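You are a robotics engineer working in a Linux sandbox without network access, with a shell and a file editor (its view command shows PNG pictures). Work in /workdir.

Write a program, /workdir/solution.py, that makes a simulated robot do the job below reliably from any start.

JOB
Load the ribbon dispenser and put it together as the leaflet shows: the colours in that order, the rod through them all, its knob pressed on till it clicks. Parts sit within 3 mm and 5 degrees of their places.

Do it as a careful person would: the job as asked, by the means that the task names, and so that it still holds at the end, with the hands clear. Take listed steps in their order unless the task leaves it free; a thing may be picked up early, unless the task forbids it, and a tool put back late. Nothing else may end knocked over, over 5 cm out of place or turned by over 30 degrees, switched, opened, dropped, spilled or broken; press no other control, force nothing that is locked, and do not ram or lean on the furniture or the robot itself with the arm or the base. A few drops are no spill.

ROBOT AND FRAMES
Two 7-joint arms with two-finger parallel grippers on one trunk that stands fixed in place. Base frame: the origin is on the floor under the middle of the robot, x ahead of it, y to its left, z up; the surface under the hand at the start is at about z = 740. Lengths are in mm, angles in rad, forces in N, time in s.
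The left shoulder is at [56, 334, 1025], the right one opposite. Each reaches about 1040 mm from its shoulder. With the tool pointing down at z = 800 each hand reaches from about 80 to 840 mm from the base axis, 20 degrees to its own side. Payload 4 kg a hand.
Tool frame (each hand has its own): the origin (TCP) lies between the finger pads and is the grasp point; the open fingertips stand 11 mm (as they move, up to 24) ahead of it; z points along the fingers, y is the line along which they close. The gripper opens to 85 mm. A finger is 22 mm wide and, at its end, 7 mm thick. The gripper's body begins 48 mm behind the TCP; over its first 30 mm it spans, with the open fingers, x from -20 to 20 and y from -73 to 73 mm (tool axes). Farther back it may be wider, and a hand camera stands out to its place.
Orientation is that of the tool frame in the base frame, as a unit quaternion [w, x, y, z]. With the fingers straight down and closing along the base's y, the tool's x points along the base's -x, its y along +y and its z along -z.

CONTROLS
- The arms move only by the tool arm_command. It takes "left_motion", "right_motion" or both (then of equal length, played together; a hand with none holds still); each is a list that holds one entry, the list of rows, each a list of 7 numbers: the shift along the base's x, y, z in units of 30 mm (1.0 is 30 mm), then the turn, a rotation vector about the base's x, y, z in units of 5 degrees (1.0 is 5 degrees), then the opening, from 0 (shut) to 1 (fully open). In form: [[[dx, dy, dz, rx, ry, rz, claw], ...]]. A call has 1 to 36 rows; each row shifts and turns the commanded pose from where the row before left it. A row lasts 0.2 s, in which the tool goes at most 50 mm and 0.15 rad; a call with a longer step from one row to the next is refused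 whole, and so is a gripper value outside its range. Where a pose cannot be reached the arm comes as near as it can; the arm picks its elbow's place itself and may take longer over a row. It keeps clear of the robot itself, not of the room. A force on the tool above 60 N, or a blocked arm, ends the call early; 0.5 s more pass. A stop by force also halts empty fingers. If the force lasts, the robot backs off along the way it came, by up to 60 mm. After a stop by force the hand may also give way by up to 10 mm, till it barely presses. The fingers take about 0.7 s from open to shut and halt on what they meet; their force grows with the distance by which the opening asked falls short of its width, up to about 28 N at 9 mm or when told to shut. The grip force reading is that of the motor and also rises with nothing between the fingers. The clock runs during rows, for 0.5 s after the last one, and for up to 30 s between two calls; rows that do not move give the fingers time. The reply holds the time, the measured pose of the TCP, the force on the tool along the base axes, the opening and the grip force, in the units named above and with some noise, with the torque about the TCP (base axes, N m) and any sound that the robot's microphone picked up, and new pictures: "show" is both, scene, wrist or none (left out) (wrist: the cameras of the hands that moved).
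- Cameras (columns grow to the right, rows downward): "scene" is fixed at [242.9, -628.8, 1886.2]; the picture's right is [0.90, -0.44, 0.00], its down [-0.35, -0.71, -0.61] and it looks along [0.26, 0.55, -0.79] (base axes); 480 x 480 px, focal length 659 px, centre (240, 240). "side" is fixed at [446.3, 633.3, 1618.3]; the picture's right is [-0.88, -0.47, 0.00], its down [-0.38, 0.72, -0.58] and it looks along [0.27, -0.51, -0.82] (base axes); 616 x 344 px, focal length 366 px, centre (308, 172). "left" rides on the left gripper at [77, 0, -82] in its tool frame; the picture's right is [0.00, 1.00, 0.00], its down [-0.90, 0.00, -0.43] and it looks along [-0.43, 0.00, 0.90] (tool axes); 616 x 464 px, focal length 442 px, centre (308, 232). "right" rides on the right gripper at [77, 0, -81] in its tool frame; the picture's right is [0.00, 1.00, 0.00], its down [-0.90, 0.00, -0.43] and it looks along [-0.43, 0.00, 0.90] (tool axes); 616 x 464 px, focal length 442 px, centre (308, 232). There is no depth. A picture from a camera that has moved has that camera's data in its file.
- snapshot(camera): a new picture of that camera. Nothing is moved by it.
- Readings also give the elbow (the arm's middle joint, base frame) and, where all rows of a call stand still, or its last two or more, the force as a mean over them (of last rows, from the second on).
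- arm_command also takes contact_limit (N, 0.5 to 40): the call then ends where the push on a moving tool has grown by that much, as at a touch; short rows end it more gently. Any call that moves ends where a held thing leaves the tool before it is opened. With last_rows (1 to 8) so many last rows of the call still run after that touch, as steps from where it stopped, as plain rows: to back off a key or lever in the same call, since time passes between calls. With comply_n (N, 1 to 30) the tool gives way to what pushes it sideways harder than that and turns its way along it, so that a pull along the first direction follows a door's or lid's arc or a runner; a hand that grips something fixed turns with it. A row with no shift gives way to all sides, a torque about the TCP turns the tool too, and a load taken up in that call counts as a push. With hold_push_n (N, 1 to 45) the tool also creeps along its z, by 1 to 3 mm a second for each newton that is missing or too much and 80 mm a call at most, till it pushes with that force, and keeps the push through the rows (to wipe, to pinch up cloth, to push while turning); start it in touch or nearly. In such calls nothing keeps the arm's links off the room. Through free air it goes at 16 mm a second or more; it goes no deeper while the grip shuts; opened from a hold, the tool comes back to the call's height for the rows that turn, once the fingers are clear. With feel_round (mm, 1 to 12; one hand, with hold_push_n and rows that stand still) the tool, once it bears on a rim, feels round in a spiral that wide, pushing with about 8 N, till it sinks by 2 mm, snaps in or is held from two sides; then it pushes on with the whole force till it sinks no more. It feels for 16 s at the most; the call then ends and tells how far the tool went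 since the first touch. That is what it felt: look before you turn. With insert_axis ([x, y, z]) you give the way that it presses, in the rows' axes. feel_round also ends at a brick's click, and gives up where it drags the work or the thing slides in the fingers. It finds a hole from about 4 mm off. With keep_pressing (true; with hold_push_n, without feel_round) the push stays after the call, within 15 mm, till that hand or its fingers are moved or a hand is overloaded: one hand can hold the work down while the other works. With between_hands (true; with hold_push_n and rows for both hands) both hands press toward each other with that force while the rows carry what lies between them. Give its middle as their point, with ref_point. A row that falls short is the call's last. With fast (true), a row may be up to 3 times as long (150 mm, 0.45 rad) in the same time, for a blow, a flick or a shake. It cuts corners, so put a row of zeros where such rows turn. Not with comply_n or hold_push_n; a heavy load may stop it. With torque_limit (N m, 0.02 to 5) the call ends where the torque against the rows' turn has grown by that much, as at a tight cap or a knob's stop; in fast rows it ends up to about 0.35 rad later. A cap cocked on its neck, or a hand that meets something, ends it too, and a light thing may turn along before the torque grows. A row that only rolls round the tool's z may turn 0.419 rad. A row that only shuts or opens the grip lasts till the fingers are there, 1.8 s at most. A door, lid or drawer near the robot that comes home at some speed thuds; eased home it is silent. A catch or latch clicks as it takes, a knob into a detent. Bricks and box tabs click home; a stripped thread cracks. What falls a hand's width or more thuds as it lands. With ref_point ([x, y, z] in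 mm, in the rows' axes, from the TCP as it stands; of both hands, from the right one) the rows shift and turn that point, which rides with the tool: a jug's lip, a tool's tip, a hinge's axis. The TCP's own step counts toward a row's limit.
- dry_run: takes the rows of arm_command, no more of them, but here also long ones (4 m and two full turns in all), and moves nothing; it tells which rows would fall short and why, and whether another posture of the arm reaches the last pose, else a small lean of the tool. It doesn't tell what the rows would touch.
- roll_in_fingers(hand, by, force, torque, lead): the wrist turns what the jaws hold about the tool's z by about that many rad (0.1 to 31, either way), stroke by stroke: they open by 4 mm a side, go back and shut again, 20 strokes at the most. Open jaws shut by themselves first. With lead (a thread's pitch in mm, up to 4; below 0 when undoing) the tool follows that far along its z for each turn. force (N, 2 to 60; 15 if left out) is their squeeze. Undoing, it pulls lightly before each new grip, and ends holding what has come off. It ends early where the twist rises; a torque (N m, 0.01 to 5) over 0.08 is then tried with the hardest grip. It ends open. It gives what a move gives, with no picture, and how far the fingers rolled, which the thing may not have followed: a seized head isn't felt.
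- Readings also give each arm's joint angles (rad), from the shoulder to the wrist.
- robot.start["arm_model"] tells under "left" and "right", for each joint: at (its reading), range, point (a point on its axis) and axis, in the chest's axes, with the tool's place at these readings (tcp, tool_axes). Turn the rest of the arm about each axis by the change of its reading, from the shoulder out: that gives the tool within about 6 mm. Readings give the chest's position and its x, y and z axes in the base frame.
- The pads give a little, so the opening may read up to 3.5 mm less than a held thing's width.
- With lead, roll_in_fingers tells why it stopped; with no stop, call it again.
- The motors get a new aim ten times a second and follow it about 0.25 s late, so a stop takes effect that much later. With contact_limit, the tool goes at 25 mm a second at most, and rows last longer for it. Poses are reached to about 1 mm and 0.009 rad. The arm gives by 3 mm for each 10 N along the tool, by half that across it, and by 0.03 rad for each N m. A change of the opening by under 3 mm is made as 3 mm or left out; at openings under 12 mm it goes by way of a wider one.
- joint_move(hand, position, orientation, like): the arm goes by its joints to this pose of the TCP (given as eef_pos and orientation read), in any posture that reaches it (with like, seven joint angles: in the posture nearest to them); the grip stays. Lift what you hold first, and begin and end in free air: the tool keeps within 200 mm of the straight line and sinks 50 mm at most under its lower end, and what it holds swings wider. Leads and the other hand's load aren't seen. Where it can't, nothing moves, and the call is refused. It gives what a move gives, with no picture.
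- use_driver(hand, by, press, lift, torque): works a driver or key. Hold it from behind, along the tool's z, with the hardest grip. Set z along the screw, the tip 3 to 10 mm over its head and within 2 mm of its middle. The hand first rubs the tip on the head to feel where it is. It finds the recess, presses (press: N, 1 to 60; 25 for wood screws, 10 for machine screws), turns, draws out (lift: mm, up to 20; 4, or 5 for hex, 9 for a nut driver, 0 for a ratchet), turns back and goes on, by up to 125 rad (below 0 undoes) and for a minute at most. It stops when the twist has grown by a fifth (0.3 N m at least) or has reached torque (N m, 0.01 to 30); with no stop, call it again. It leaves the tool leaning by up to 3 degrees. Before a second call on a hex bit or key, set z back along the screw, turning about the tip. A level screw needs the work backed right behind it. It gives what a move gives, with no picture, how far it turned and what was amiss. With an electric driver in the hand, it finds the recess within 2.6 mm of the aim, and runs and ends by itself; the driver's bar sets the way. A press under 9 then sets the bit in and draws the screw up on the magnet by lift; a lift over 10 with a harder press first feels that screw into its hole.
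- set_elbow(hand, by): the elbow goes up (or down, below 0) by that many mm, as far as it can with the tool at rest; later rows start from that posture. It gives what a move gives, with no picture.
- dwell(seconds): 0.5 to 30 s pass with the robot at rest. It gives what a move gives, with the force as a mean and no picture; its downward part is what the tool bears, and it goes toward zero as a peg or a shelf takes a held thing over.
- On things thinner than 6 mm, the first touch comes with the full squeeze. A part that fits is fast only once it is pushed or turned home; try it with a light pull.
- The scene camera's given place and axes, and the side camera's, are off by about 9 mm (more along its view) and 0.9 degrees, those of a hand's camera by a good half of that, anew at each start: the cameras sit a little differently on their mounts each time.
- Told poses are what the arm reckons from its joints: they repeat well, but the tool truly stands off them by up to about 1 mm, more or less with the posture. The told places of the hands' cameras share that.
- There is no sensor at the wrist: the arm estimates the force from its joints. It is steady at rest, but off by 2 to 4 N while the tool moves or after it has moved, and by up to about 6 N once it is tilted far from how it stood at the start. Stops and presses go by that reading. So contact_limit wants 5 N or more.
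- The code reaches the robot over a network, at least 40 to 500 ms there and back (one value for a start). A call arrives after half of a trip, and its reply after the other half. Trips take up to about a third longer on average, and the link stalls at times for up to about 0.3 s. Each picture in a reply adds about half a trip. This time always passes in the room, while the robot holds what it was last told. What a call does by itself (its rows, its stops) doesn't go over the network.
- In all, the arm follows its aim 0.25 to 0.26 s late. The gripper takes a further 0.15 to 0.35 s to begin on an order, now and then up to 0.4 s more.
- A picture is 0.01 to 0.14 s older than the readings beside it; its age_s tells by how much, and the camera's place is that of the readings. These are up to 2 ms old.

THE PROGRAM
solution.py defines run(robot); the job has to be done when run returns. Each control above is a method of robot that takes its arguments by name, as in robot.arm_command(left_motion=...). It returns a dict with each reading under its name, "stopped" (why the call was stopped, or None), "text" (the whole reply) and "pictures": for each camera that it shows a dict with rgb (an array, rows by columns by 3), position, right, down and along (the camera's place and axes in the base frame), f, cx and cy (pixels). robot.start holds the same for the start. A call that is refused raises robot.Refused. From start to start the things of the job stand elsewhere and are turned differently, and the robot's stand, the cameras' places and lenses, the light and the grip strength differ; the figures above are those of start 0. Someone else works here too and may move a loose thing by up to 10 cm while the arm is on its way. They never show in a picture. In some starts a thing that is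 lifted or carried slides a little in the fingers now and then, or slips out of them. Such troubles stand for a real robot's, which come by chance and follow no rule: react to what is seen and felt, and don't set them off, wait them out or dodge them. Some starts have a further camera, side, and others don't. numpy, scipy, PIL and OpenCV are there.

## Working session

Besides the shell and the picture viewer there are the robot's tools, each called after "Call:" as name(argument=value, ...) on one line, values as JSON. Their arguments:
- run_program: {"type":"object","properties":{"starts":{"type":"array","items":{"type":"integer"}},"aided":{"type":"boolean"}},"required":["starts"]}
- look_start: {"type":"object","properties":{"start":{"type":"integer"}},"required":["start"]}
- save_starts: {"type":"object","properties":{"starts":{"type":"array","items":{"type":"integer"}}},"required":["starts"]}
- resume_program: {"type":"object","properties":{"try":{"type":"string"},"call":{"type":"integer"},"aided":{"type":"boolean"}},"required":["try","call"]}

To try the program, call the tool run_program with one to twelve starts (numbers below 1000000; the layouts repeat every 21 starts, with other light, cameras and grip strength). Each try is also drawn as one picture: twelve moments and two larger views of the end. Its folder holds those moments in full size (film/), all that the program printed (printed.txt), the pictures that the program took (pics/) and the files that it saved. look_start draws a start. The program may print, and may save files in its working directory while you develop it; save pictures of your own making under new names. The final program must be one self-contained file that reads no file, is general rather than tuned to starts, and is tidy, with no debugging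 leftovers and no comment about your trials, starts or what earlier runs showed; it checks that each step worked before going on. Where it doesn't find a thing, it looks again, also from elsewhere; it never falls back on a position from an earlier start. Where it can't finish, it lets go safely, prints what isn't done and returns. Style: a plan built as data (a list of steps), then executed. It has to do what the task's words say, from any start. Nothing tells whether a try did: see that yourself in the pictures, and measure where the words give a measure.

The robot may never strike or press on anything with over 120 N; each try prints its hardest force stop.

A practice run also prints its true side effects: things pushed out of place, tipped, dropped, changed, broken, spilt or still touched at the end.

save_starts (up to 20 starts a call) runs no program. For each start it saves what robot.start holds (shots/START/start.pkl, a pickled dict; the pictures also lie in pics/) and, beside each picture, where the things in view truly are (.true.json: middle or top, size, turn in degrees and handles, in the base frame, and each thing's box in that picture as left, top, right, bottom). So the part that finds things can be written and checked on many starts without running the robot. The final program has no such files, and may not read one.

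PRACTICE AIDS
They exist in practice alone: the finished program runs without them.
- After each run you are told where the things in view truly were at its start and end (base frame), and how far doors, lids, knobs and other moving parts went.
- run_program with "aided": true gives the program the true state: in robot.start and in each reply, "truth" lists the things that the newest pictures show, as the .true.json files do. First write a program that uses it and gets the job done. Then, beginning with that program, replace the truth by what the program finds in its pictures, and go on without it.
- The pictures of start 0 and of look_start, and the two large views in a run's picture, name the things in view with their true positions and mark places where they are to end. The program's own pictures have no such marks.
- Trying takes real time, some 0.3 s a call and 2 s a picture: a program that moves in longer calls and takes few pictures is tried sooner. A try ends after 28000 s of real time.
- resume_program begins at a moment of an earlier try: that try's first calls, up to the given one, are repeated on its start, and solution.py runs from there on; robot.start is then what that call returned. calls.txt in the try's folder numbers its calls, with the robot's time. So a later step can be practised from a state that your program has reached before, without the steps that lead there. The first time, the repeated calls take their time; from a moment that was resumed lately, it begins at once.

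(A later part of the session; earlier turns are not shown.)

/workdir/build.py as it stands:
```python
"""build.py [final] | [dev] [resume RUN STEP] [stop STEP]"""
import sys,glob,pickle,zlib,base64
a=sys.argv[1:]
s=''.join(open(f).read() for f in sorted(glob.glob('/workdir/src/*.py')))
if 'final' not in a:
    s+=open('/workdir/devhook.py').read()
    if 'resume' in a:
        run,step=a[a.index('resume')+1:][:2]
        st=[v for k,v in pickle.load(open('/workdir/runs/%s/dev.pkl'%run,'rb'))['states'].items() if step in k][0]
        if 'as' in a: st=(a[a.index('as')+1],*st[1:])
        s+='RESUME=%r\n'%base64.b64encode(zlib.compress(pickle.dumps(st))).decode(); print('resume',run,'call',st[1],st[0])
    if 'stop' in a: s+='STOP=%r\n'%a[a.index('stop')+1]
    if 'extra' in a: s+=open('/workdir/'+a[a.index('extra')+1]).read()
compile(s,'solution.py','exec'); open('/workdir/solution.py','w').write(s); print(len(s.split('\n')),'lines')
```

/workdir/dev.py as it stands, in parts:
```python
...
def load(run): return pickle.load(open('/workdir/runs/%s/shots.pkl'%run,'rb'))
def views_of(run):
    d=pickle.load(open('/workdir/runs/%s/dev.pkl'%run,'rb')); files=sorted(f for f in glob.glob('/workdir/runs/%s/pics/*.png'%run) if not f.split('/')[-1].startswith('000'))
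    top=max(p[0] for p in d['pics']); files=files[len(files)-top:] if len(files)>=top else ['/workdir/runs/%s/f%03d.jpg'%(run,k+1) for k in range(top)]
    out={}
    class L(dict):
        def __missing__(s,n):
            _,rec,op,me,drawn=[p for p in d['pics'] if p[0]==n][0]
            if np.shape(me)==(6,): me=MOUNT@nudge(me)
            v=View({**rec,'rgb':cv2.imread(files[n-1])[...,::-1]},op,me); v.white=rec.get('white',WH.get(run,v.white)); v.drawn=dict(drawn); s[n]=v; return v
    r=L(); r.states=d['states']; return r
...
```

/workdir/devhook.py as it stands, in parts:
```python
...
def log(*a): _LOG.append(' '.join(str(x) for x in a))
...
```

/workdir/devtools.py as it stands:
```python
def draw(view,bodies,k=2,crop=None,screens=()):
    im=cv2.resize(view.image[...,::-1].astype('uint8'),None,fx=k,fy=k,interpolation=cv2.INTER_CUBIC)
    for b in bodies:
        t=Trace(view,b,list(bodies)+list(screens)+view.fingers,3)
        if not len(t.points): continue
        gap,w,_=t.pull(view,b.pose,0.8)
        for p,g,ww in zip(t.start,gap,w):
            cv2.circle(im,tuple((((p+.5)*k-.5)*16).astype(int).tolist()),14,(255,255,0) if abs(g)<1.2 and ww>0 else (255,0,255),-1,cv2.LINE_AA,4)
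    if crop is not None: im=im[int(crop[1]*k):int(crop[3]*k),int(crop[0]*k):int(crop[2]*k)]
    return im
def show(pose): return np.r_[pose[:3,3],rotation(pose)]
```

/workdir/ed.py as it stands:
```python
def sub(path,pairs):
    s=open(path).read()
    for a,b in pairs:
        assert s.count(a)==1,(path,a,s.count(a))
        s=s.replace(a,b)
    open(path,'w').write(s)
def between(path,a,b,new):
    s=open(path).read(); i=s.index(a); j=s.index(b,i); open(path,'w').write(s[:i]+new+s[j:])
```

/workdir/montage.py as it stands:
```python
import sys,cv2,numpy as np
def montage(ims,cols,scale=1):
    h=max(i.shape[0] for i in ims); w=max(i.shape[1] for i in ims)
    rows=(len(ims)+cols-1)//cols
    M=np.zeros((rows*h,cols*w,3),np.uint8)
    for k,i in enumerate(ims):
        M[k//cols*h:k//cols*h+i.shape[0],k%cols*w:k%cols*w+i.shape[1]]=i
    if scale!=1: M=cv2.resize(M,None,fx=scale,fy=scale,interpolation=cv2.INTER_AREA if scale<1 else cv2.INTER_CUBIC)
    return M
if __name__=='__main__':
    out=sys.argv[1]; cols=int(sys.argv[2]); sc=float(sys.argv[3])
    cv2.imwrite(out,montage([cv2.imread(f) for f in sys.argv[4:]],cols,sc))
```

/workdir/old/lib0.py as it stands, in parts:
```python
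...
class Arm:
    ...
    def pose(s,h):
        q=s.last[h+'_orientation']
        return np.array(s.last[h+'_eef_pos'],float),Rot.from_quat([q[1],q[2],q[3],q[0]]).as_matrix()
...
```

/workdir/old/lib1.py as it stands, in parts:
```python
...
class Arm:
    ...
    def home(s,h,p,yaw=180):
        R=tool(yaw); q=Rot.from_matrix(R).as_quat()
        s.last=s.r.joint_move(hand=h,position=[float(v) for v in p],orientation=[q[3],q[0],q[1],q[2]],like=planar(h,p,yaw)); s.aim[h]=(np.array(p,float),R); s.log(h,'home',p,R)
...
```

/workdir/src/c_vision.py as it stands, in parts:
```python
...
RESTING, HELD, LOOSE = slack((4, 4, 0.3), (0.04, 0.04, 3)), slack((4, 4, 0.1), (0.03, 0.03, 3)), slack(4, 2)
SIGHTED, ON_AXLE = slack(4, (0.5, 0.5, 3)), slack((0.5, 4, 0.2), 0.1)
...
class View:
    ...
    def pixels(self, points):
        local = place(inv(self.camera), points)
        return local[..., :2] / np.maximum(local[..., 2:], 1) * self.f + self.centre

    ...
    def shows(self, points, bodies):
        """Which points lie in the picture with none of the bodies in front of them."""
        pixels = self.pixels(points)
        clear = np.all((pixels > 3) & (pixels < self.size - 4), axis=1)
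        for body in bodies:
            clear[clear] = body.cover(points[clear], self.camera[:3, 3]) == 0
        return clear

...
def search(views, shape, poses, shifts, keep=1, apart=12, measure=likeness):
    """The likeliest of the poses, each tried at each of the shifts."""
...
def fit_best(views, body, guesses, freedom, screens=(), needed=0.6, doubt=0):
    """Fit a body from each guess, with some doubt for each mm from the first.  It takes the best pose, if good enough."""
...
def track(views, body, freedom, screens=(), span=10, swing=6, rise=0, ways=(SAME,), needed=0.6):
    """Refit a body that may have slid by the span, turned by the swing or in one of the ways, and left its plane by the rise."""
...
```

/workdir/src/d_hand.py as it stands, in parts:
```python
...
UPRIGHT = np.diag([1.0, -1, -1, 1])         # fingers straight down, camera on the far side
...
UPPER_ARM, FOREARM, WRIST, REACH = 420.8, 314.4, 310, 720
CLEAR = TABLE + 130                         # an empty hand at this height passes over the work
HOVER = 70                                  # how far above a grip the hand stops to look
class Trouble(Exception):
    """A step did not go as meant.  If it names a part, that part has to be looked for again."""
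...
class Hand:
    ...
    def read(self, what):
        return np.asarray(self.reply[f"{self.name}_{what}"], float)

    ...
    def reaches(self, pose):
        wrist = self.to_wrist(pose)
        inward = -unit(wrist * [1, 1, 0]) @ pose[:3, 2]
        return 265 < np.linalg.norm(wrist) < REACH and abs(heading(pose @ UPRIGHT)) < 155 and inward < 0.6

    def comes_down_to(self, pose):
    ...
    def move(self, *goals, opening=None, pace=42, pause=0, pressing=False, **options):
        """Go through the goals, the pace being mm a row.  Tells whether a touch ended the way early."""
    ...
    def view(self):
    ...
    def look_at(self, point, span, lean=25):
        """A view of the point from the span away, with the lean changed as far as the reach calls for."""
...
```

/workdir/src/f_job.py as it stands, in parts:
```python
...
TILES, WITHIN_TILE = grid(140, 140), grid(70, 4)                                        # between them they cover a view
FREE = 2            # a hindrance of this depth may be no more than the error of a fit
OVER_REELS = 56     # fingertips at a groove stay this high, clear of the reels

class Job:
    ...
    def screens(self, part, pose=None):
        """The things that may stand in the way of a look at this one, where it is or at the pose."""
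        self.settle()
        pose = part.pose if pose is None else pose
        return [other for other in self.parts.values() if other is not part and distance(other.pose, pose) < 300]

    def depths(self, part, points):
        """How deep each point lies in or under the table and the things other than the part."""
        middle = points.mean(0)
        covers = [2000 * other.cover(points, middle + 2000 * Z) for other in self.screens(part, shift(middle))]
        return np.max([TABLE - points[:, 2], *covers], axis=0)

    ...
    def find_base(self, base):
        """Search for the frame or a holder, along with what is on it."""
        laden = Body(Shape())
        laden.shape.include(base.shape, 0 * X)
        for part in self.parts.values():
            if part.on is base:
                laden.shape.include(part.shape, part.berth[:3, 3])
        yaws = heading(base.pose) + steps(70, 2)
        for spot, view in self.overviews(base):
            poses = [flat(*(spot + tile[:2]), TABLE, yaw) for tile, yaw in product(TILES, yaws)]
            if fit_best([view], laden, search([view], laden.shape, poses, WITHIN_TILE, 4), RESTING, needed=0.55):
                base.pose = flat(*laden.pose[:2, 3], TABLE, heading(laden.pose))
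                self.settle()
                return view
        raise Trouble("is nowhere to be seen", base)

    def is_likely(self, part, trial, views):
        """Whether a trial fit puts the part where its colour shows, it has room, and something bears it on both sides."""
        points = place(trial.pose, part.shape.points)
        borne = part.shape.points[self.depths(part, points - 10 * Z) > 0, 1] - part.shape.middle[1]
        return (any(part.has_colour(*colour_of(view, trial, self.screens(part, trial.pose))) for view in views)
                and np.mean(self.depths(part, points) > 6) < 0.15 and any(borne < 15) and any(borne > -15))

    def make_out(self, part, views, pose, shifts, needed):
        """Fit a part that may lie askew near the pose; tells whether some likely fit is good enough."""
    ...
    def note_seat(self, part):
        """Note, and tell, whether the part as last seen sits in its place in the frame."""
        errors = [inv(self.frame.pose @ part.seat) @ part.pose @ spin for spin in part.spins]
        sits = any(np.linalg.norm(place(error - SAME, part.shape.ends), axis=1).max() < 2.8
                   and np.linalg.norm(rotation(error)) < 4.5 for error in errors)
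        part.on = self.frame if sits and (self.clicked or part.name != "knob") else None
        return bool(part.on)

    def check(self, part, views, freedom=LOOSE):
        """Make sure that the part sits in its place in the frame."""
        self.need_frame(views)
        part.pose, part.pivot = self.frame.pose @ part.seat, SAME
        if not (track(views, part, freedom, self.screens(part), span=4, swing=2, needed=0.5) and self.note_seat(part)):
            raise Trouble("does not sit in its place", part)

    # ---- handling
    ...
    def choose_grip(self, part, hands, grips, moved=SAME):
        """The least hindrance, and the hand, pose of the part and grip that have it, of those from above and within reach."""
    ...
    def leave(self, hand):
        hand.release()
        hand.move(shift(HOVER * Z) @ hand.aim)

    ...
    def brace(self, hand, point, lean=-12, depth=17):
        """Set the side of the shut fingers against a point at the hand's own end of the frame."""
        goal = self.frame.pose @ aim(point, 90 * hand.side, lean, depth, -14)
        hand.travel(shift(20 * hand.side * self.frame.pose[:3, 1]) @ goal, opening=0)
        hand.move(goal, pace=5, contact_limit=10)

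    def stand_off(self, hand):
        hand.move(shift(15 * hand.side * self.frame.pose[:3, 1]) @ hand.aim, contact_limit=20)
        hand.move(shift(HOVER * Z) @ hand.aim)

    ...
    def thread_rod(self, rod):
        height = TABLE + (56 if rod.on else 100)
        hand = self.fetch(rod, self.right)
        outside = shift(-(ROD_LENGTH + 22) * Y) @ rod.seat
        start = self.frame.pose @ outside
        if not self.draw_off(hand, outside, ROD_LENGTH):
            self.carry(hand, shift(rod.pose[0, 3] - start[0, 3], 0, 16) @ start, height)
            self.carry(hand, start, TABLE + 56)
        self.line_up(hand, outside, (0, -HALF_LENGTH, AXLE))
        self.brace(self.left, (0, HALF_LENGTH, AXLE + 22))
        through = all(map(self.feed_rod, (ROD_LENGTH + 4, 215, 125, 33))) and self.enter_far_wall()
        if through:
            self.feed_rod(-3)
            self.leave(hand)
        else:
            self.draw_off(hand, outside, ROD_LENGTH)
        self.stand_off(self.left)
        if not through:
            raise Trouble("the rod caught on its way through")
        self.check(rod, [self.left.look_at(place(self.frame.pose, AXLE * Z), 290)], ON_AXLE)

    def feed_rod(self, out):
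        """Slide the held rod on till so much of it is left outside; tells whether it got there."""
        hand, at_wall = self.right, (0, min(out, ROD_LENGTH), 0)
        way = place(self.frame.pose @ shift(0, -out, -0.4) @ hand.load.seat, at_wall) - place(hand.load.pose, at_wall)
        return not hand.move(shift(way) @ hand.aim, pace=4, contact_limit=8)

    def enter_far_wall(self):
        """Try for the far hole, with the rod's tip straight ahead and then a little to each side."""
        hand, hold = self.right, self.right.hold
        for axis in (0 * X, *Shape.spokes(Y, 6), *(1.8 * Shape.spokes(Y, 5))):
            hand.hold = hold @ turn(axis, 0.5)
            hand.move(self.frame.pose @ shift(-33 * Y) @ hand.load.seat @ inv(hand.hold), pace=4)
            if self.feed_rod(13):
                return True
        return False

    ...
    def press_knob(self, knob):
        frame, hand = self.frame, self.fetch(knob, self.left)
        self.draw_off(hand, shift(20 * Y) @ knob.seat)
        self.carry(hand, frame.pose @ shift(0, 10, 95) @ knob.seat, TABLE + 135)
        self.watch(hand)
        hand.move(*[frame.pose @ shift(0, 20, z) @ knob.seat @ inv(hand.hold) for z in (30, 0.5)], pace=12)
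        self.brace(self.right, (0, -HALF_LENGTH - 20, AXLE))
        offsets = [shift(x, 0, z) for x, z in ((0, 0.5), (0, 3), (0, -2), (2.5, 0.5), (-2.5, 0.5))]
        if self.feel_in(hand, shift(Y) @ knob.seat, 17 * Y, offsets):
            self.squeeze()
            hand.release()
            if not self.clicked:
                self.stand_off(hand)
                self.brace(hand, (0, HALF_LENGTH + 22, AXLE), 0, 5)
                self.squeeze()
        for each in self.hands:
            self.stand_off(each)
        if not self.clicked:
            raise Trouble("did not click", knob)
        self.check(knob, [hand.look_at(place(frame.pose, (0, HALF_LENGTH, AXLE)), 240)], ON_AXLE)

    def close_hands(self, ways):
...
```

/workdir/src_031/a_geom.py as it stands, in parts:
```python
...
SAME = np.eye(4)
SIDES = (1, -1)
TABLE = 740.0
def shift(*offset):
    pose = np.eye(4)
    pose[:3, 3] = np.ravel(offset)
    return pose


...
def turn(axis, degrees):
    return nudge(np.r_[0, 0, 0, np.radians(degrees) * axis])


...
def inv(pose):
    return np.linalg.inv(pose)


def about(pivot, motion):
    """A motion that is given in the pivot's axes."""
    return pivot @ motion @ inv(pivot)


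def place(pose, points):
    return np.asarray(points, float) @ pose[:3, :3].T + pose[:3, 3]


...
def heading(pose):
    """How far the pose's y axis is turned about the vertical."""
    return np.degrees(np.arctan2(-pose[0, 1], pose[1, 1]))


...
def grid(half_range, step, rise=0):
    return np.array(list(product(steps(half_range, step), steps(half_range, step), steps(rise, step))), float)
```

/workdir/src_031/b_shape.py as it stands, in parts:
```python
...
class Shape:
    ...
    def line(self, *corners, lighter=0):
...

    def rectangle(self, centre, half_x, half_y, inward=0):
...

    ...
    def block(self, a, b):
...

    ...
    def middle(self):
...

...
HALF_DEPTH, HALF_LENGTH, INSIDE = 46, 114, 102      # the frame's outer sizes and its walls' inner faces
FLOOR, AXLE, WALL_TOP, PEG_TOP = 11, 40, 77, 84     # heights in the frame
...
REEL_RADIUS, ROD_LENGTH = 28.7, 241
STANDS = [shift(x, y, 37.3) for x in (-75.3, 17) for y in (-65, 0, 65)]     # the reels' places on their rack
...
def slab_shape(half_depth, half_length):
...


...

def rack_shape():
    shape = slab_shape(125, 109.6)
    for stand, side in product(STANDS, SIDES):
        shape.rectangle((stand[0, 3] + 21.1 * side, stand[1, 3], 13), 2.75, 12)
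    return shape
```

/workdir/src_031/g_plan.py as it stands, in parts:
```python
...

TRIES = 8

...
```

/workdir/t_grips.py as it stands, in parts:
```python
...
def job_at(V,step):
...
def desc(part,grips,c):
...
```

```bash
cd /workdir; cp -r src src_036; cat > t10.py <<'E'
from t_grips import *
import re
def last_rod_pic(run):
    L=open('runs/%s/log.txt'%run).read().split('\n'); on=False; n=None
    for l in L:
        if l.startswith('=='): 
            if on and n and 'lay the knob' in l: return n
            on='thread the rod' in l
        m=re.search(r'fit p(\d+) rod',l)
        if on and m: n=int(m[1])
for f in sorted(glob.glob('runs/03[236]*/log.txt')):
    run=f[5:-8]; n=last_rod_pic(run); V=views_of(run); job=job_at(V,'lay the knob'); rod=job.parts['rod']; res=[]
    for span in (4,24):
        rod.on=None; rod.pose,rod.pivot=job.frame.pose@rod.seat,SAME; t=time.time()
        ok=track([V[n]],rod,ON_AXLE,job.screens(rod),span=span,swing=2,needed=0.5)
        res.append('%s m%.2f y%.1f %.1fs'%(job.note_seat(rod),rod.match,(inv(job.frame.pose@rod.seat)@rod.pose)[1,3],time.time()-t))
    print(run,res)
E
python t10.py
```

```text
032_start24 ['True m0.95 y0.5 0.4s', 'True m0.95 y0.5 0.1s']
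032_start25 ['True m0.94 y0.3 0.3s', 'True m0.94 y0.3 0.1s']
032_start26 ['True m0.96 y0.0 0.3s', 'True m0.96 y0.0 0.1s']
032_start27 ['True m0.93 y0.4 0.3s', 'True m0.93 y0.4 0.1s']
032_start28 ['True m0.91 y1.0 0.3s', 'True m0.91 y1.0 0.1s']
032_start29 ['True m0.92 y0.6 0.3s', 'True m0.92 y0.6 0.1s']
033_start0 ['True m0.97 y0.6 0.3s', 'True m0.97 y0.6 0.1s']
033_start11 ['True m0.93 y0.1 0.3s', 'True m0.93 y0.1 0.1s']
033_start12 ['True m0.92 y-0.4 0.3s', 'True m0.92 y-0.4 0.1s']
033_start3 ['True m0.96 y0.5 0.3s', 'True m0.96 y0.5 0.1s']
033_start7 ['True m0.94 y0.6 0.4s', 'True m0.94 y0.6 0.1s']
033_start8 ['True m0.93 y0.4 0.4s', 'True m0.93 y0.4 0.1s']
036_start11 ['True m0.90 y0.2 0.4s', 'True m0.90 y0.2 0.1s']
036_start14 ['True m0.40 y-0.0 0.4s', 'True m0.36 y-0.0 0.1s']
036_start15 ['True m0.89 y-0.1 0.4s', 'True m0.89 y-0.1 0.1s']
036_start16 ['True m0.97 y0.3 0.4s', 'True m0.97 y0.3 0.1s']
036_start17 ['True m0.94 y0.6 0.4s', 'True m0.94 y0.6 0.1s']
036_start18 ['True m0.96 y0.0 0.3s', 'True m0.96 y0.0 0.1s']
036_start19 ['True m0.72 y-0.1 0.3s', 'True m0.72 y-0.1 0.1s']
036_start20 ['True m0.91 y0.9 0.4s', 'True m0.91 y0.9 0.1s']
```

```bash
cd /workdir; cat > t11.py <<'E'
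from t_grips import *
V=views_of('036_start14'); job=job_at(V,'#241'); r=job.rack
print(r.pose[:3,3],heading(r.pose))
ims=[]
for n in (61,62):
    v=V[n]; im=np.uint8(v.image[...,::-1]).copy(); S=3; im=cv2.resize(im,None,fx=S,fy=S,interpolation=cv2.INTER_CUBIC)
    def box(a,b,col):
        c=np.array(list(product(*zip(a,b))),float); p=(v.pixels(place(r.pose,c))+0.5)*S
        for i in range(8):
            for j in range(i):
                if bin(i^j).count('1')==1: cv2.line(im,tuple(np.int32(p[i])),tuple(np.int32(p[j])),col,1)
    for st in STANDS:
        x,y=st[:2,3]
        for s in SIDES:
            box((x+18.35*s,y-12,7.3),(x+23.85*s,y+12,13),(255,255,0))
            box((x-14,y+10.5*s,7.3),(x+14,y+13.5*s,20),(0,255,0))
    for s in SIDES: box((99.3-10,s*58,7.3),(99.3+10,s*72,24),(255,0,255))
    ims.append(im[300:1100,100:1300] if n==62 else im[400:1200,500:1700])
cv2.imwrite('v/m.jpg',np.vstack(ims))
E
python t11.py
```

```text
[605.51 425.07 740.  ] -3.1655830807839496
```

View /workdir/v/m.jpg

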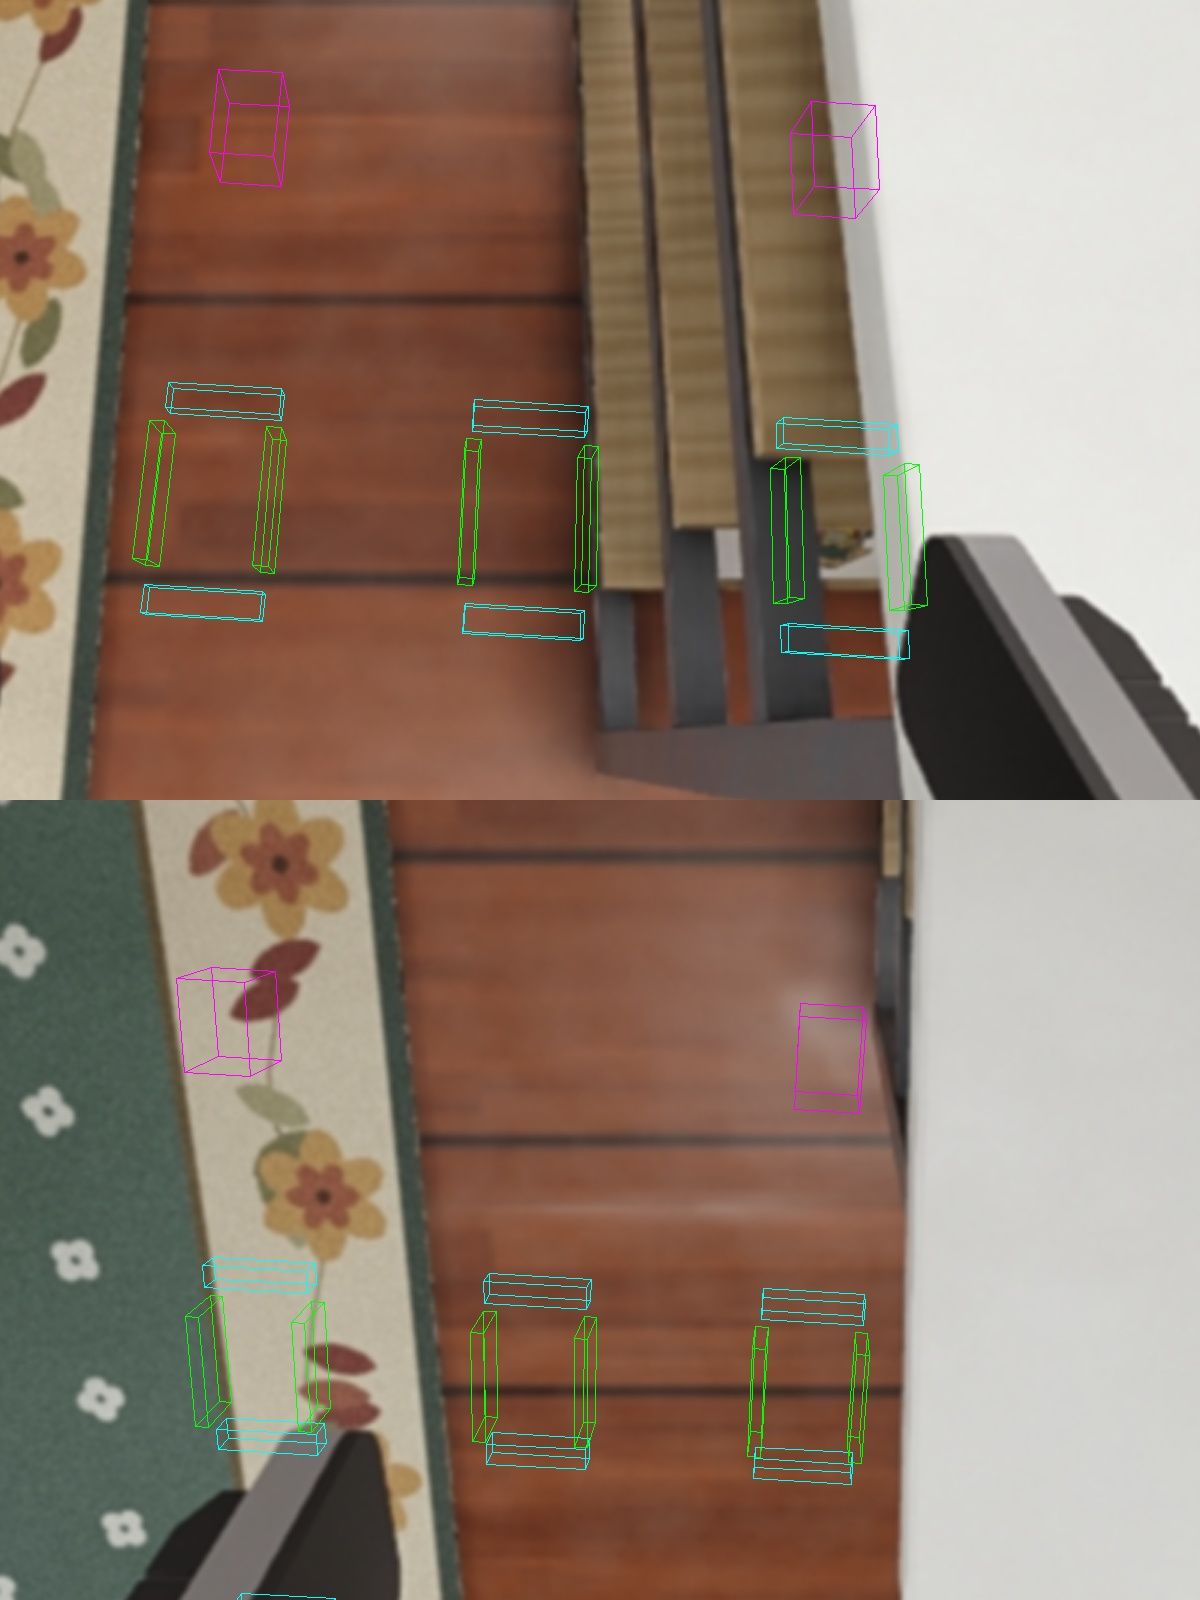

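```bash
cd /workdir; ls runs/036_start14/pics | wc -l; ls runs/036_start14/pics | sort -n | sed -n '1,6p;$p'; python - <<'E'
from ed import *
sub('dev.py',[("files=sorted(f for f in glob.glob('/workdir/runs/%s/pics/*.png'%run) if not f.split('/')[-1].startswith('000'))","files=sorted((f for f in glob.glob('/workdir/runs/%s/pics/*.png'%run) if not f.split('/')[-1].startswith('000')),key=lambda f:int(f.split('/')[-1].split('_')[0]))")])
E
python t11.py
```

```text
836
000_left.json
000_left.png
000_right.json
000_right.png
000_scene.json
000_scene.png
1137_left.png
[605.51 425.07 740.  ] -3.1655830807839496
```

View /workdir/v/m.jpg

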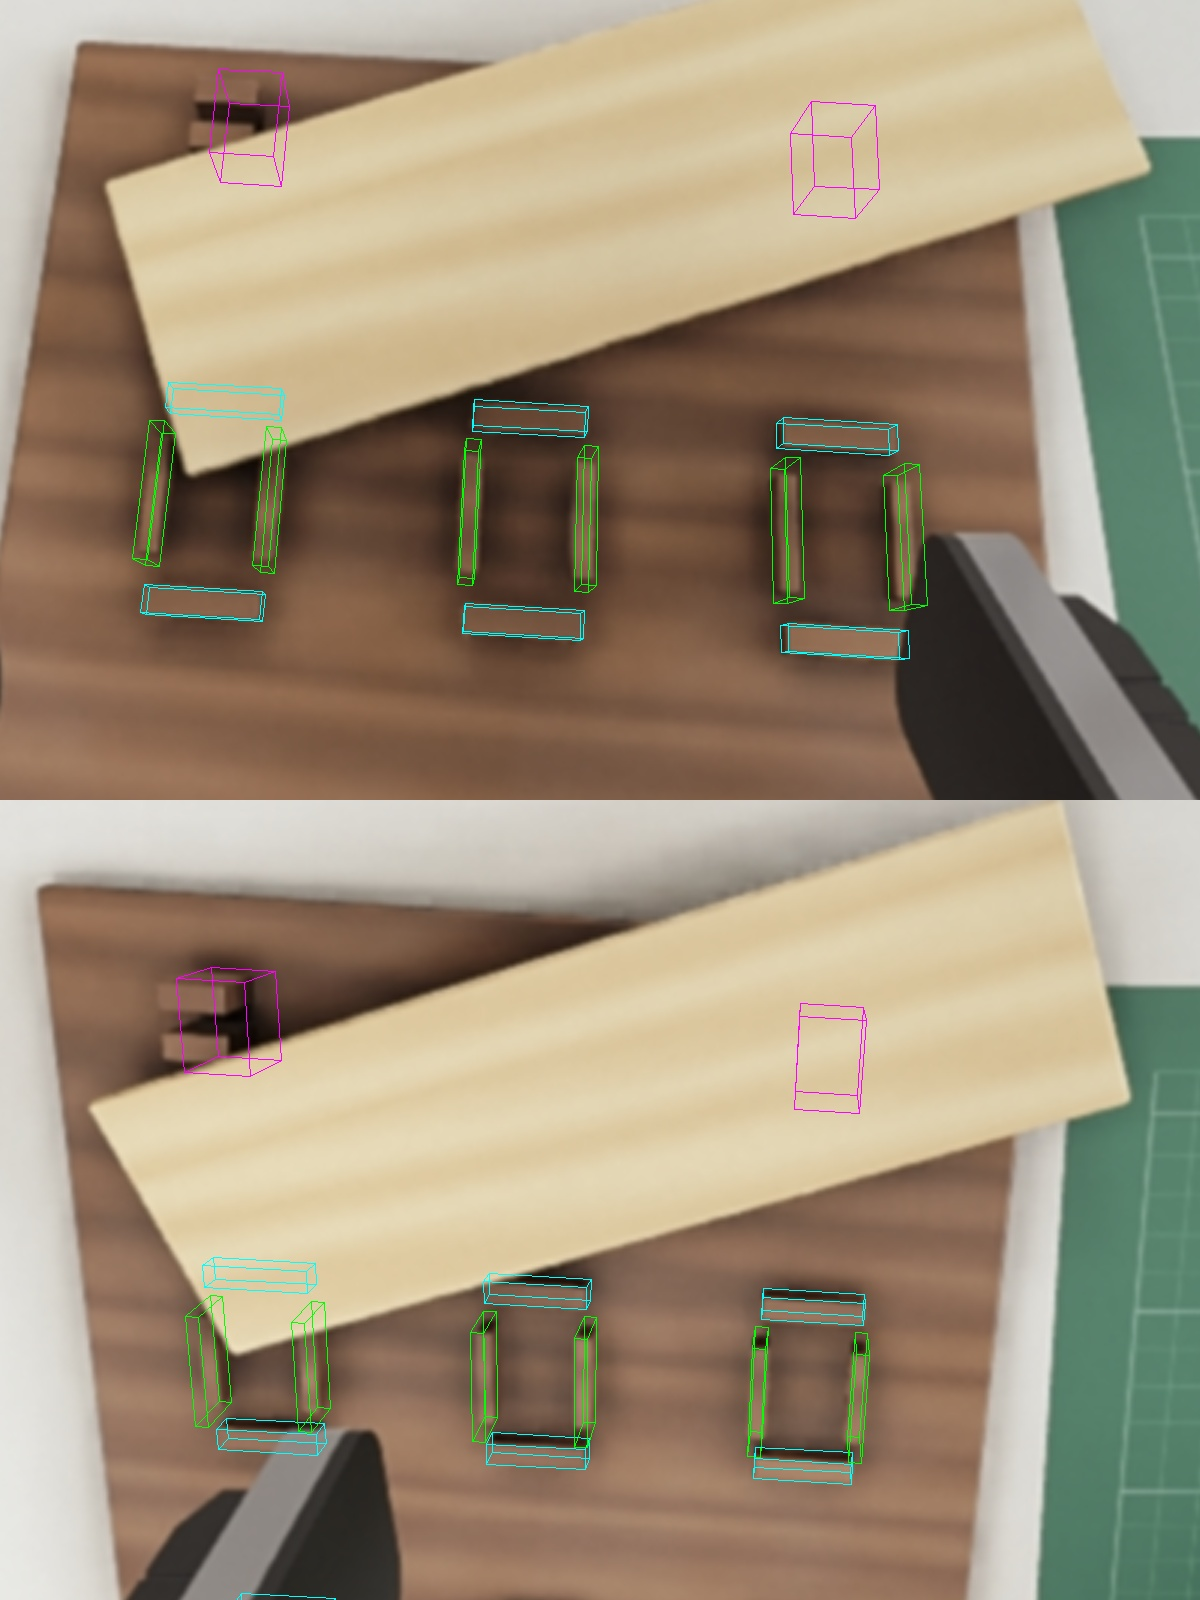

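```bash
cd /workdir; python montage.py v/m.jpg 1 1.6 runs/036_start19/f031.jpg runs/036_start20/f035.jpg
```

```text
(no output)
```

View /workdir/v/m.jpg

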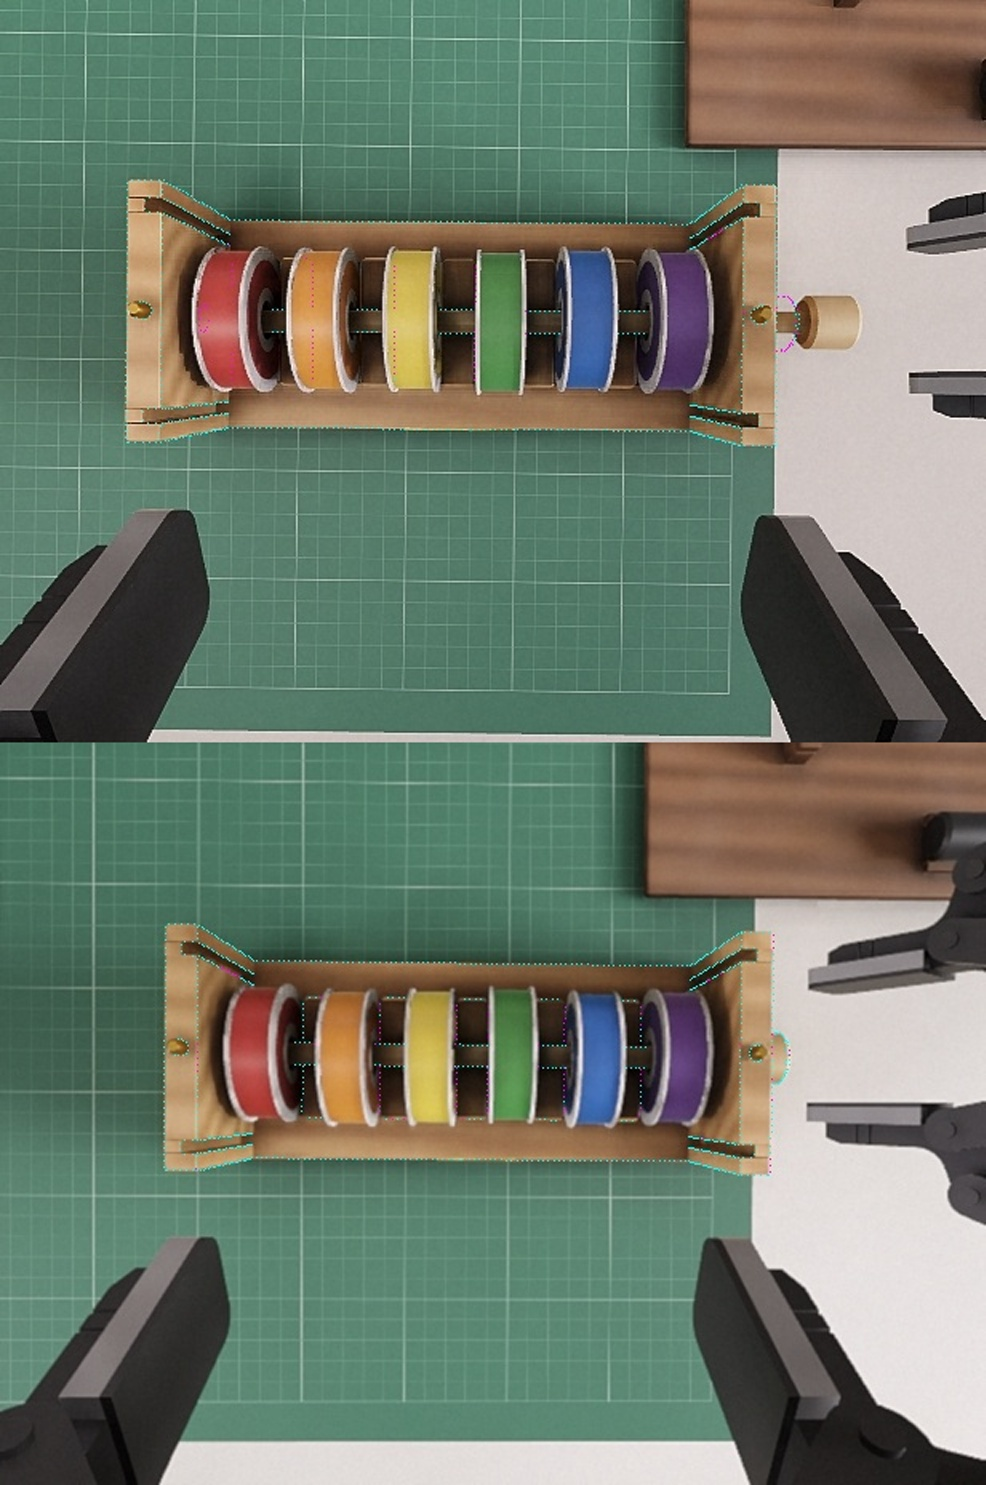

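```bash
cd /workdir; python - <<'E'
from ed import *
sub('src/b_shape.py',[('''def rack_shape():
    shape = slab_shape(125, 109.6)
    for stand, side in product(STANDS, SIDES):
        shape.rectangle((stand[0, 3] + 21.1 * side, stand[1, 3], 13), 2.75, 12)
    return shape
''','''def rack_shape():
    """With the stands of the reels and the clips of the panel."""
    shape = slab_shape(125, 109.6)
    for side in SIDES:
        shape.block((91, 62 * side, 0), (107, 78 * side, 22))
        for x, y, _ in np.array(STANDS)[:, :3, 3]:
            shape.rectangle((x + 21.1 * side, y, 13), 2.75, 12)
            shape.block((x - 13, y + 10.5 * side, 0), (x + 13, y + 13.5 * side, 17))
    return shape
''')])
sub('src/d_hand.py',[('''        return 265 < np.linalg.norm(wrist) < REACH and abs(heading(pose @ UPRIGHT)) < 155 and inward < 0.6
''','''        return (265 < np.linalg.norm(wrist) < REACH and abs(heading(pose @ UPRIGHT)) < 155 and inward < 0.6
                and self.side * pose[1, 3] > -ACROSS)
'''),
('''CLEAR = TABLE + 130 ''','''ACROSS = 200                                # a hand goes no farther than this over to the other one's side
CLEAR = TABLE + 130 ''')])
sub('src/f_job.py',[
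('''            if fit_best([view], laden, search([view], laden.shape, poses, WITHIN_TILE, 4), RESTING, needed=0.55):
''','''            found = fit_best([view], laden, search([view], laden.shape, poses, WITHIN_TILE, 4), RESTING, needed=0.55)
            if found and view.shows(laden.pose[None, :3, 3], []).all():
'''),
('''        points = place(trial.pose, part.shape.points)
        borne = part.shape.points[self.depths(part, points - 10 * Z) > 0, 1] - part.shape.middle[1]
''','''        surface = np.vstack([part.shape.points, part.shape.paint])
        points = place(trial.pose, surface)
        borne = surface[self.depths(part, points - 10 * Z) > 0, 1] - part.shape.middle[1]
'''),
('''    def check(self, part, views, freedom=LOOSE):''','''    def check(self, part, views, freedom=LOOSE, span=4):'''),
('''self.screens(part), span=4, swing=2, needed=0.5) and self.note_seat(part)):
            raise Trouble("does not sit in its place", part)
''','''self.screens(part), span, swing=2, needed=0.5) and self.note_seat(part)):
            raise Trouble("does not sit in its place", part)

    def check_end(self, part, hand):
        """Look down on the hand's own end of the frame, to make sure that the rod's head or its knob is right home."""
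        self.check(part, [hand.look_at(place(self.frame.pose, (0, HALF_LENGTH * hand.side, AXLE)), 240)], ON_AXLE, 36)
'''),
('''        self.brace(self.left, (0, HALF_LENGTH, AXLE + 22))
        through = all(map(self.feed_rod, (ROD_LENGTH + 4, 215, 125, 33))) and self.enter_far_wall()
        if through:
            self.feed_rod(-3)
            self.leave(hand)
''','''        self.brace(self.left, OVER_FAR_HOLE)
        through = all(map(self.feed_rod, (ROD_LENGTH + 4, 215, 125, 33))) and self.enter_far_wall()
        if through:
            self.leave(hand)
'''),
('''        self.check(rod, [self.left.look_at(place(self.frame.pose, AXLE * Z), 290)], ON_AXLE)
''','''        self.check_end(rod, hand)
'''),
('''        way = place(self.frame.pose @ shift(0, -out, -0.4) @ hand.load.seat, at_wall) - place(hand.load.pose, at_wall)
        return not hand.move(shift(way) @ hand.aim, pace=4, contact_limit=8)
''','''        goal = place(self.frame.pose @ shift(0, -out, -0.4) @ hand.load.seat, at_wall)
        hand.move(shift(goal - place(hand.load.pose, at_wall)) @ hand.aim, pace=4, contact_limit=8)
        return np.linalg.norm(goal - place(hand.load.pose, at_wall)) < 8
'''),
('''            if self.feed_rod(13):
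                return True
''','''            if axis.any():      # the miss before has made the bracing hand give way
                self.stand_off(self.left)
                self.brace(self.left, OVER_FAR_HOLE)
            if self.feed_rod(-3):
                return True
'''),
('''        self.check(knob, [hand.look_at(place(frame.pose, (0, HALF_LENGTH, AXLE)), 240)], ON_AXLE)
''','''        self.check_end(knob, hand)
'''),
('''OVER_REELS = 56 ''','''OVER_FAR_HOLE = (0, HALF_LENGTH, AXLE + 22)
OVER_REELS = 56 '''),
])
sub('src/g_plan.py',[('TRIES = 8','TRIES = 10')])
E
cat > t12.py <<'E'
from t_grips import *
V=views_of('036_start14'); job=job_at(V,'#241'); p=job.parts['panel']; p.on=None
for a in (61,63,70):
    pose=V[a+1].drawn.get('panel'); 
    p.pose=pose; t=time.time()
    print(job.make_out(p,[V[a],V[a+1]],pose,grid(7,2.3,7),0.6),p.match,place(p.pose,p.shape.middle),p.pose[2,:3],time.time()-t)
print(desc(p,p.grips,job.choose_grip(p,job.hands,p.grips)),desc(p,p.spare_grips,job.choose_grip(p,job.hands,p.spare_grips)))
V=views_of('036_start19'); job=job_at(V,'lay the knob'); rod=job.parts['rod']
rod.on=None; rod.pose,rod.pivot=job.frame.pose@rod.seat,SAME
print(track([V[31]],rod,ON_AXLE,job.screens(rod),span=36,swing=2,needed=0.5),job.note_seat(rod),rod.match,(inv(job.frame.pose@rod.seat)@rod.pose)[:3,3])
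E
python t12.py; python t_grips.py 032_start24 032_start27 033_start0 036_start15
```

```text
True 0.9823434991974318 [693.13 402.28 763.77] [1.   0.05 0.  ] 5.291447162628174
True 0.9245585874799358 [693.28 402.19 764.58] [ 1.   -0.05  0.  ] 5.310999870300293
True 0.9550561797752809 [693.14 402.4  764.34] [ 1.   -0.05  0.  ] 5.067256450653076
2.0 l g9 2.0 l g14
True True 0.7157894736842105 [-0.04 -0.08  0.  ]
032_start24 frame 2.0 l g0 (0.0s) | red re 2.0 l g0 (0.0s) | orange 2.0 l g0 (0.0s) | yellow 2.0 l g0 (0.0s) | green  2.0 l g0 (0.0s) | blue r 2.0 l g0 (0.0s) | purple 2.0 l g0 (0.0s) | rod 2.0 r g0 (0.0s) | knob 2.0 r g0 (0.0s) | knob 2.0 l g0 (0.0s) | guide 2.0 r g1 (0.0s) | rack 2.0 l g0 (0.0s) | panel 2.0 l g0 (0.0s) | lid 2.0 r g2 (0.0s)
032_start27 frame 2.0 l g0 (0.0s) | red re 2.0 l g0 (0.0s) | orange 2.0 l g0 (0.0s) | yellow 2.0 l g0 (0.0s) | green  2.0 l g0 (0.0s) | blue r 2.0 l g0 (0.0s) | purple 2.0 l g0 (0.0s) | rod 2.0 r g0 (0.0s) | knob 2.0 r g0 (0.0s) | knob 2.0 l g0 (0.0s) | guide 2.0 r g0 (0.0s) | rack 2.0 l g0 (0.0s) | panel 2.0 l g0 (0.0s) | lid 2.0 r g0 (0.0s)
033_start0 frame 2.0 l g0 (0.0s) | red re 2.0 l g0 (0.0s) | orange 2.0 l g0 (0.0s) | yellow 2.0 l g0 (0.0s) | green  2.0 l g0 (0.0s) | blue r 2.0 l g0 (0.0s) | purple 2.0 l g0 (0.0s) | rod 2.0 r g0 (0.0s) | knob 2.0 r g0 (0.0s) | knob 2.0 l g0 (0.0s) | guide 2.0 r g0 (0.0s)
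036_start15 frame 2.0 l g0 (0.0s) | red re 2.0 l g0 (0.0s) | orange 2.0 l g0 (0.0s) | yellow 2.0 l g0 (0.0s) | green  2.0 l g0 (0.0s) | blue r 2.0 l g0 (0.0s) | purple 2.0 l g0 (0.0s) | rod 2.0 r g0 (0.0s) | knob 2.0 r g0 (0.0s) | knob 2.0 l g0 (0.0s) | guide 2.0 r g0 (0.0s) | rack 2.0 l g0 (0.0s) | panel 2.0 l g0 (0.0s) | lid 2.0 r g0 (0.0s)
```

```bash
cd /workdir; cat > x2.py <<'E'

_efw=Job.enter_far_wall; _fr=Job.feed_rod; _K=dict(n=0,short=[7,22])
def _feed(job,out):
    if out==-3:
        _K['n']+=1; hand=job.right
        if _K['n']<=2:
            log('FORCED MISS'); hand.move(about(job.frame.pose@shift(0,-108,AXLE),turn(Z,1.7*(-1)**_K['n']))@hand.aim,pace=4)
        elif _K['short']:
            log('FORCED SHORT'); return _fr(job,_K['short'].pop(0))
    return _fr(job,out)
Job.feed_rod=_feed
E
python build.py resume 036_start19 "thread the rod" stop "press the knob" extra x2.py
```

```text
resume 036_start19 call 116 thread the rod
1720 lines
```

Call:
resume_program(try="036_start19", call=116)

```text
start 19: the program ran to its end; ended at 471 s after 82 calls; force stops 0; side effects: none; picture: runs/037_start19/film.png
truly, at the start (base frame, mm): dispenser frame middle [640.0, 75.0, 782.0], turned -91.0 degrees; ribbon reel middle [694.0, 415.0, 777.0], turned 175.0 degrees; ribbon reel middle [596.0, 359.0, 777.0], turned 175.0 degrees; ribbon reel middle [688.0, 350.0, 777.0], turned 175.0 degrees; ribbon reel middle [609.0, 488.0, 777.0], turned 175.0 degrees; ribbon reel middle [700.0, 480.0, 777.0], turned 175.0 degrees; ribbon reel middle [602.0, 424.0, 777.0], turned 175.0 degrees; back panel middle [776.0, 407.0, 781.0], turned -95.0 degrees; notched guide middle [711.0, -235.0, 766.0], turned -90.0 degrees; reel rod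 middle [662.0, -236.0, 764.0], turned 0.0 degrees; dispenser lid middle [794.0, -235.0, 773.0], turned -90.0 degrees; end knob middle [611.0, -236.0, 759.0], turned -180.0 degrees; reel rack middle [677.0, 417.0, 752.0], turned -95.0 degrees
truly, at the end (base frame, mm): dispenser frame middle [499.0, -6.0, 782.0], turned -88.0 degrees; ribbon reel middle [497.0, 80.0, 781.0], turned -178.0 degrees; ribbon reel middle [497.0, 46.0, 781.0], turned -178.0 degrees; ribbon reel middle [499.0, 11.0, 781.0], turned -178.0 degrees; ribbon reel middle [499.0, -23.0, 781.0], turned -178.0 degrees; ribbon reel middle [502.0, -56.0, 781.0], turned -178.0 degrees; ribbon reel middle [503.0, -91.0, 781.0], turned -178.0 degrees; back panel middle [775.0, 408.0, 781.0], turned -95.0 degrees; notched guide middle [711.0, -235.0, 766.0], turned -90.0 degrees; reel rod middle [499.0, -9.0, 780.0], turned 2.0 degrees; dispenser lid middle [794.0, -235.0, 773.0], turned -90.0 degrees; end knob middle [495.0, 119.0, 780.0], turned -178.0 degrees; rod board middle [716.0, -235.0, 752.0], turned -90.0 degrees; reel rack middle [675.0, 417.0, 752.0], turned -95.0 degrees
The dispenser is loaded and put together.
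calls 198 pics 9 clock 470 real 319
```

```bash
cd /workdir; ./L 037_start19 "thread the rod" 150 | sed -n '14,80p'
```

```text
 fit p3 rod OK m0.99 n369 [508.56 -383.96 778.11 0.24 0.02 1.4] moved [0.91 0.35 -1.68 0.08 0. 0.12]
 c130 t319 r n1 d[-0.7 -0.3 3.3] r[-0.1 0. -0.] @ [509.2, -407.6, 794.2] F [1.1, 0.0, 0.6] o 21.7 
 c131 t325 l n18 d[-30.6 265.9 -149.1] r[-7.7 7.6 91.2] @ [498.8, 143.5, 815.6] F [0.2, 0.4, 0.6] o 0.0 
 c132 t327 l n4 d[0.4 -20. 0.] @ [498.9, 123.5, 814.6] F [-0.5, 2.0, 1.4] o 0.0 {'cl': 10} 
 c133 t328 r n5 d[1.1 17.8 -1.4] @ [509.9, -389.7, 793.6] F [0.7, -2.2, 2.0] o 21.7 {'cl': 8} 
 c134 t331 r n8 d[-0.5 29.8 -1.] @ [508.9, -360.5, 792.2] F [0.6, -1.4, 1.5] o 21.7 {'cl': 8} 
 c135 t336 r n23 d[-1.6 90.6 1.] @ [507.0, -270.3, 792.1] F [0.6, -1.4, 1.6] o 21.7 {'cl': 8} 
 c136 t342 r n24 d[-2.1 92.5 1.6] @ [504.4, -176.8, 794.1] F [-0.4, -0.1, 1.3] o 21.7 {'cl': 8} 
 c137 t343 r n1 d[-0.5 -0.8 -0.4] @ [503.9, -178.3, 794.1] F [-0.3, -0.7, 1.3] o 21.7 
FORCED MISS
 c138 t345 r n3 d[-1.8 0. 0.] r[-0. -0. -1.7] @ [502.1, -178.2, 794.2] F [2.1, 0.1, -0.3] o 21.7 
 c139 t347 r n10 d[1.3 36.4 -0.5] @ [502.7, -166.3, 793.8] F [0.7, -0.7, 1.8] o 21.7 {'cl': 8} ["stopped in row 6 (right hand): the force on the tool 
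 c140 t348 r n4 d[2.1 -11.4 0.4] r[-0.3 0.1 1.9] @ [504.6, -178.2, 794.0] F [0.1, 1.1, 1.4] o 21.7 
 c141 t350 l n1 d[-0.3 15. -0.] @ [499.4, 139.9, 815.2] F [-0.2, 1.0, 0.4] o 0.0 {'cl': 20} 
 c142 t351 l n2 d[0. 0. 70.] @ [498.7, 140.8, 885.6] F [-0.7, 1.4, 2.2] o 0.0 
 c143 t353 l n4 d[-0.1 3.7 -69.1] @ [498.6, 144.6, 815.9] F [-0.3, 2.3, 1.7] o 0.0 
 c144 t355 l n5 d[0.4 -20.1 0.] @ [499.4, 124.8, 815.4] F [-1.0, 3.2, 1.7] o 0.0 {'cl': 10} 
FORCED MISS
 c145 t356 r n3 d[1.8 0. -0.] r[0. 0. 1.7] @ [505.9, -178.6, 793.9] F [0.7, -1.6, 1.7] o 21.7 
 c146 t358 r n10 d[-1. 36.9 -0.1] @ [506.5, -164.5, 793.7] F [1.2, -0.7, 1.7] o 21.7 {'cl': 8} ["stopped in row 7 (right hand): the force on the tool 
 c147 t360 r n4 d[-1.6 -13.4 0.3] r[0.5 -0.1 -1.8] @ [504.2, -178.1, 794.6] F [0.2, 1.1, -1.5] o 21.7 
 c148 t361 l n1 d[-0.3 15. -0.] @ [499.4, 142.0, 815.3] F [-0.4, 0.4, 1.9] o 0.0 {'cl': 20} 
 c149 t363 l n2 d[0. 0. 70.] @ [499.6, 141.9, 885.4] F [-0.7, 1.7, 1.9] o 0.0 
 c150 t365 l n4 d[-0.1 2.5 -69.8] r[-0.3 0. -0.1] @ [499.0, 144.6, 814.9] F [-0.4, 0.6, 0.9] o 0.0 
 c151 t367 l n5 d[0.4 -20.1 0.6] @ [500.2, 124.7, 815.3] F [-2.1, 1.2, 0.4] o 0.0 {'cl': 10} 
FORCED SHORT
 c152 t369 r n7 d[0.3 26.3 -0.8] @ [504.0, -151.7, 793.5] F [1.5, -2.3, -1.0] o 21.7 {'cl': 8} 
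 c153 t370 r n1 d[0. 0. 0.] @ [503.8, -151.6, 794.0] F [1.2, -0.6, 1.0] o 37.6 
 c154 t372 r n2 d[0. 0. 70.] @ [503.7, -151.6, 864.6] F [0.6, -0.8, 1.4] o 37.6 
 c155 t373 l n1 d[-0.3 15. -0.] @ [499.3, 139.4, 815.7] F [-0.9, 1.2, 1.0] o 0.0 {'cl': 20} 
 c156 t374 l n2 d[0. 0. 70.] @ [499.9, 139.6, 885.8] F [-0.2, 0.9, 0.5] o 0.0 
 c157 t380 r n24 d[-52.5 29.9 50.7] r[-37.7 -38.6 88.5] @ [451.1, -121.0, 913.8] F [0.6, 0.6, -0.2] o 85.1 
 fit p4 frame OK m0.88 n331 [499.44 -5.36 740.28 -0. 0.01 1.33] moved [-1.64 2.3 0.28 -0. 0.01 0.18]
 fit p4 rod OK m0.62 n110 [502.76 -117.73 780.31 -0.01 0.01 1.32] moved [0.69 1.58 0.02 -0.01 -0. -0.01]
```

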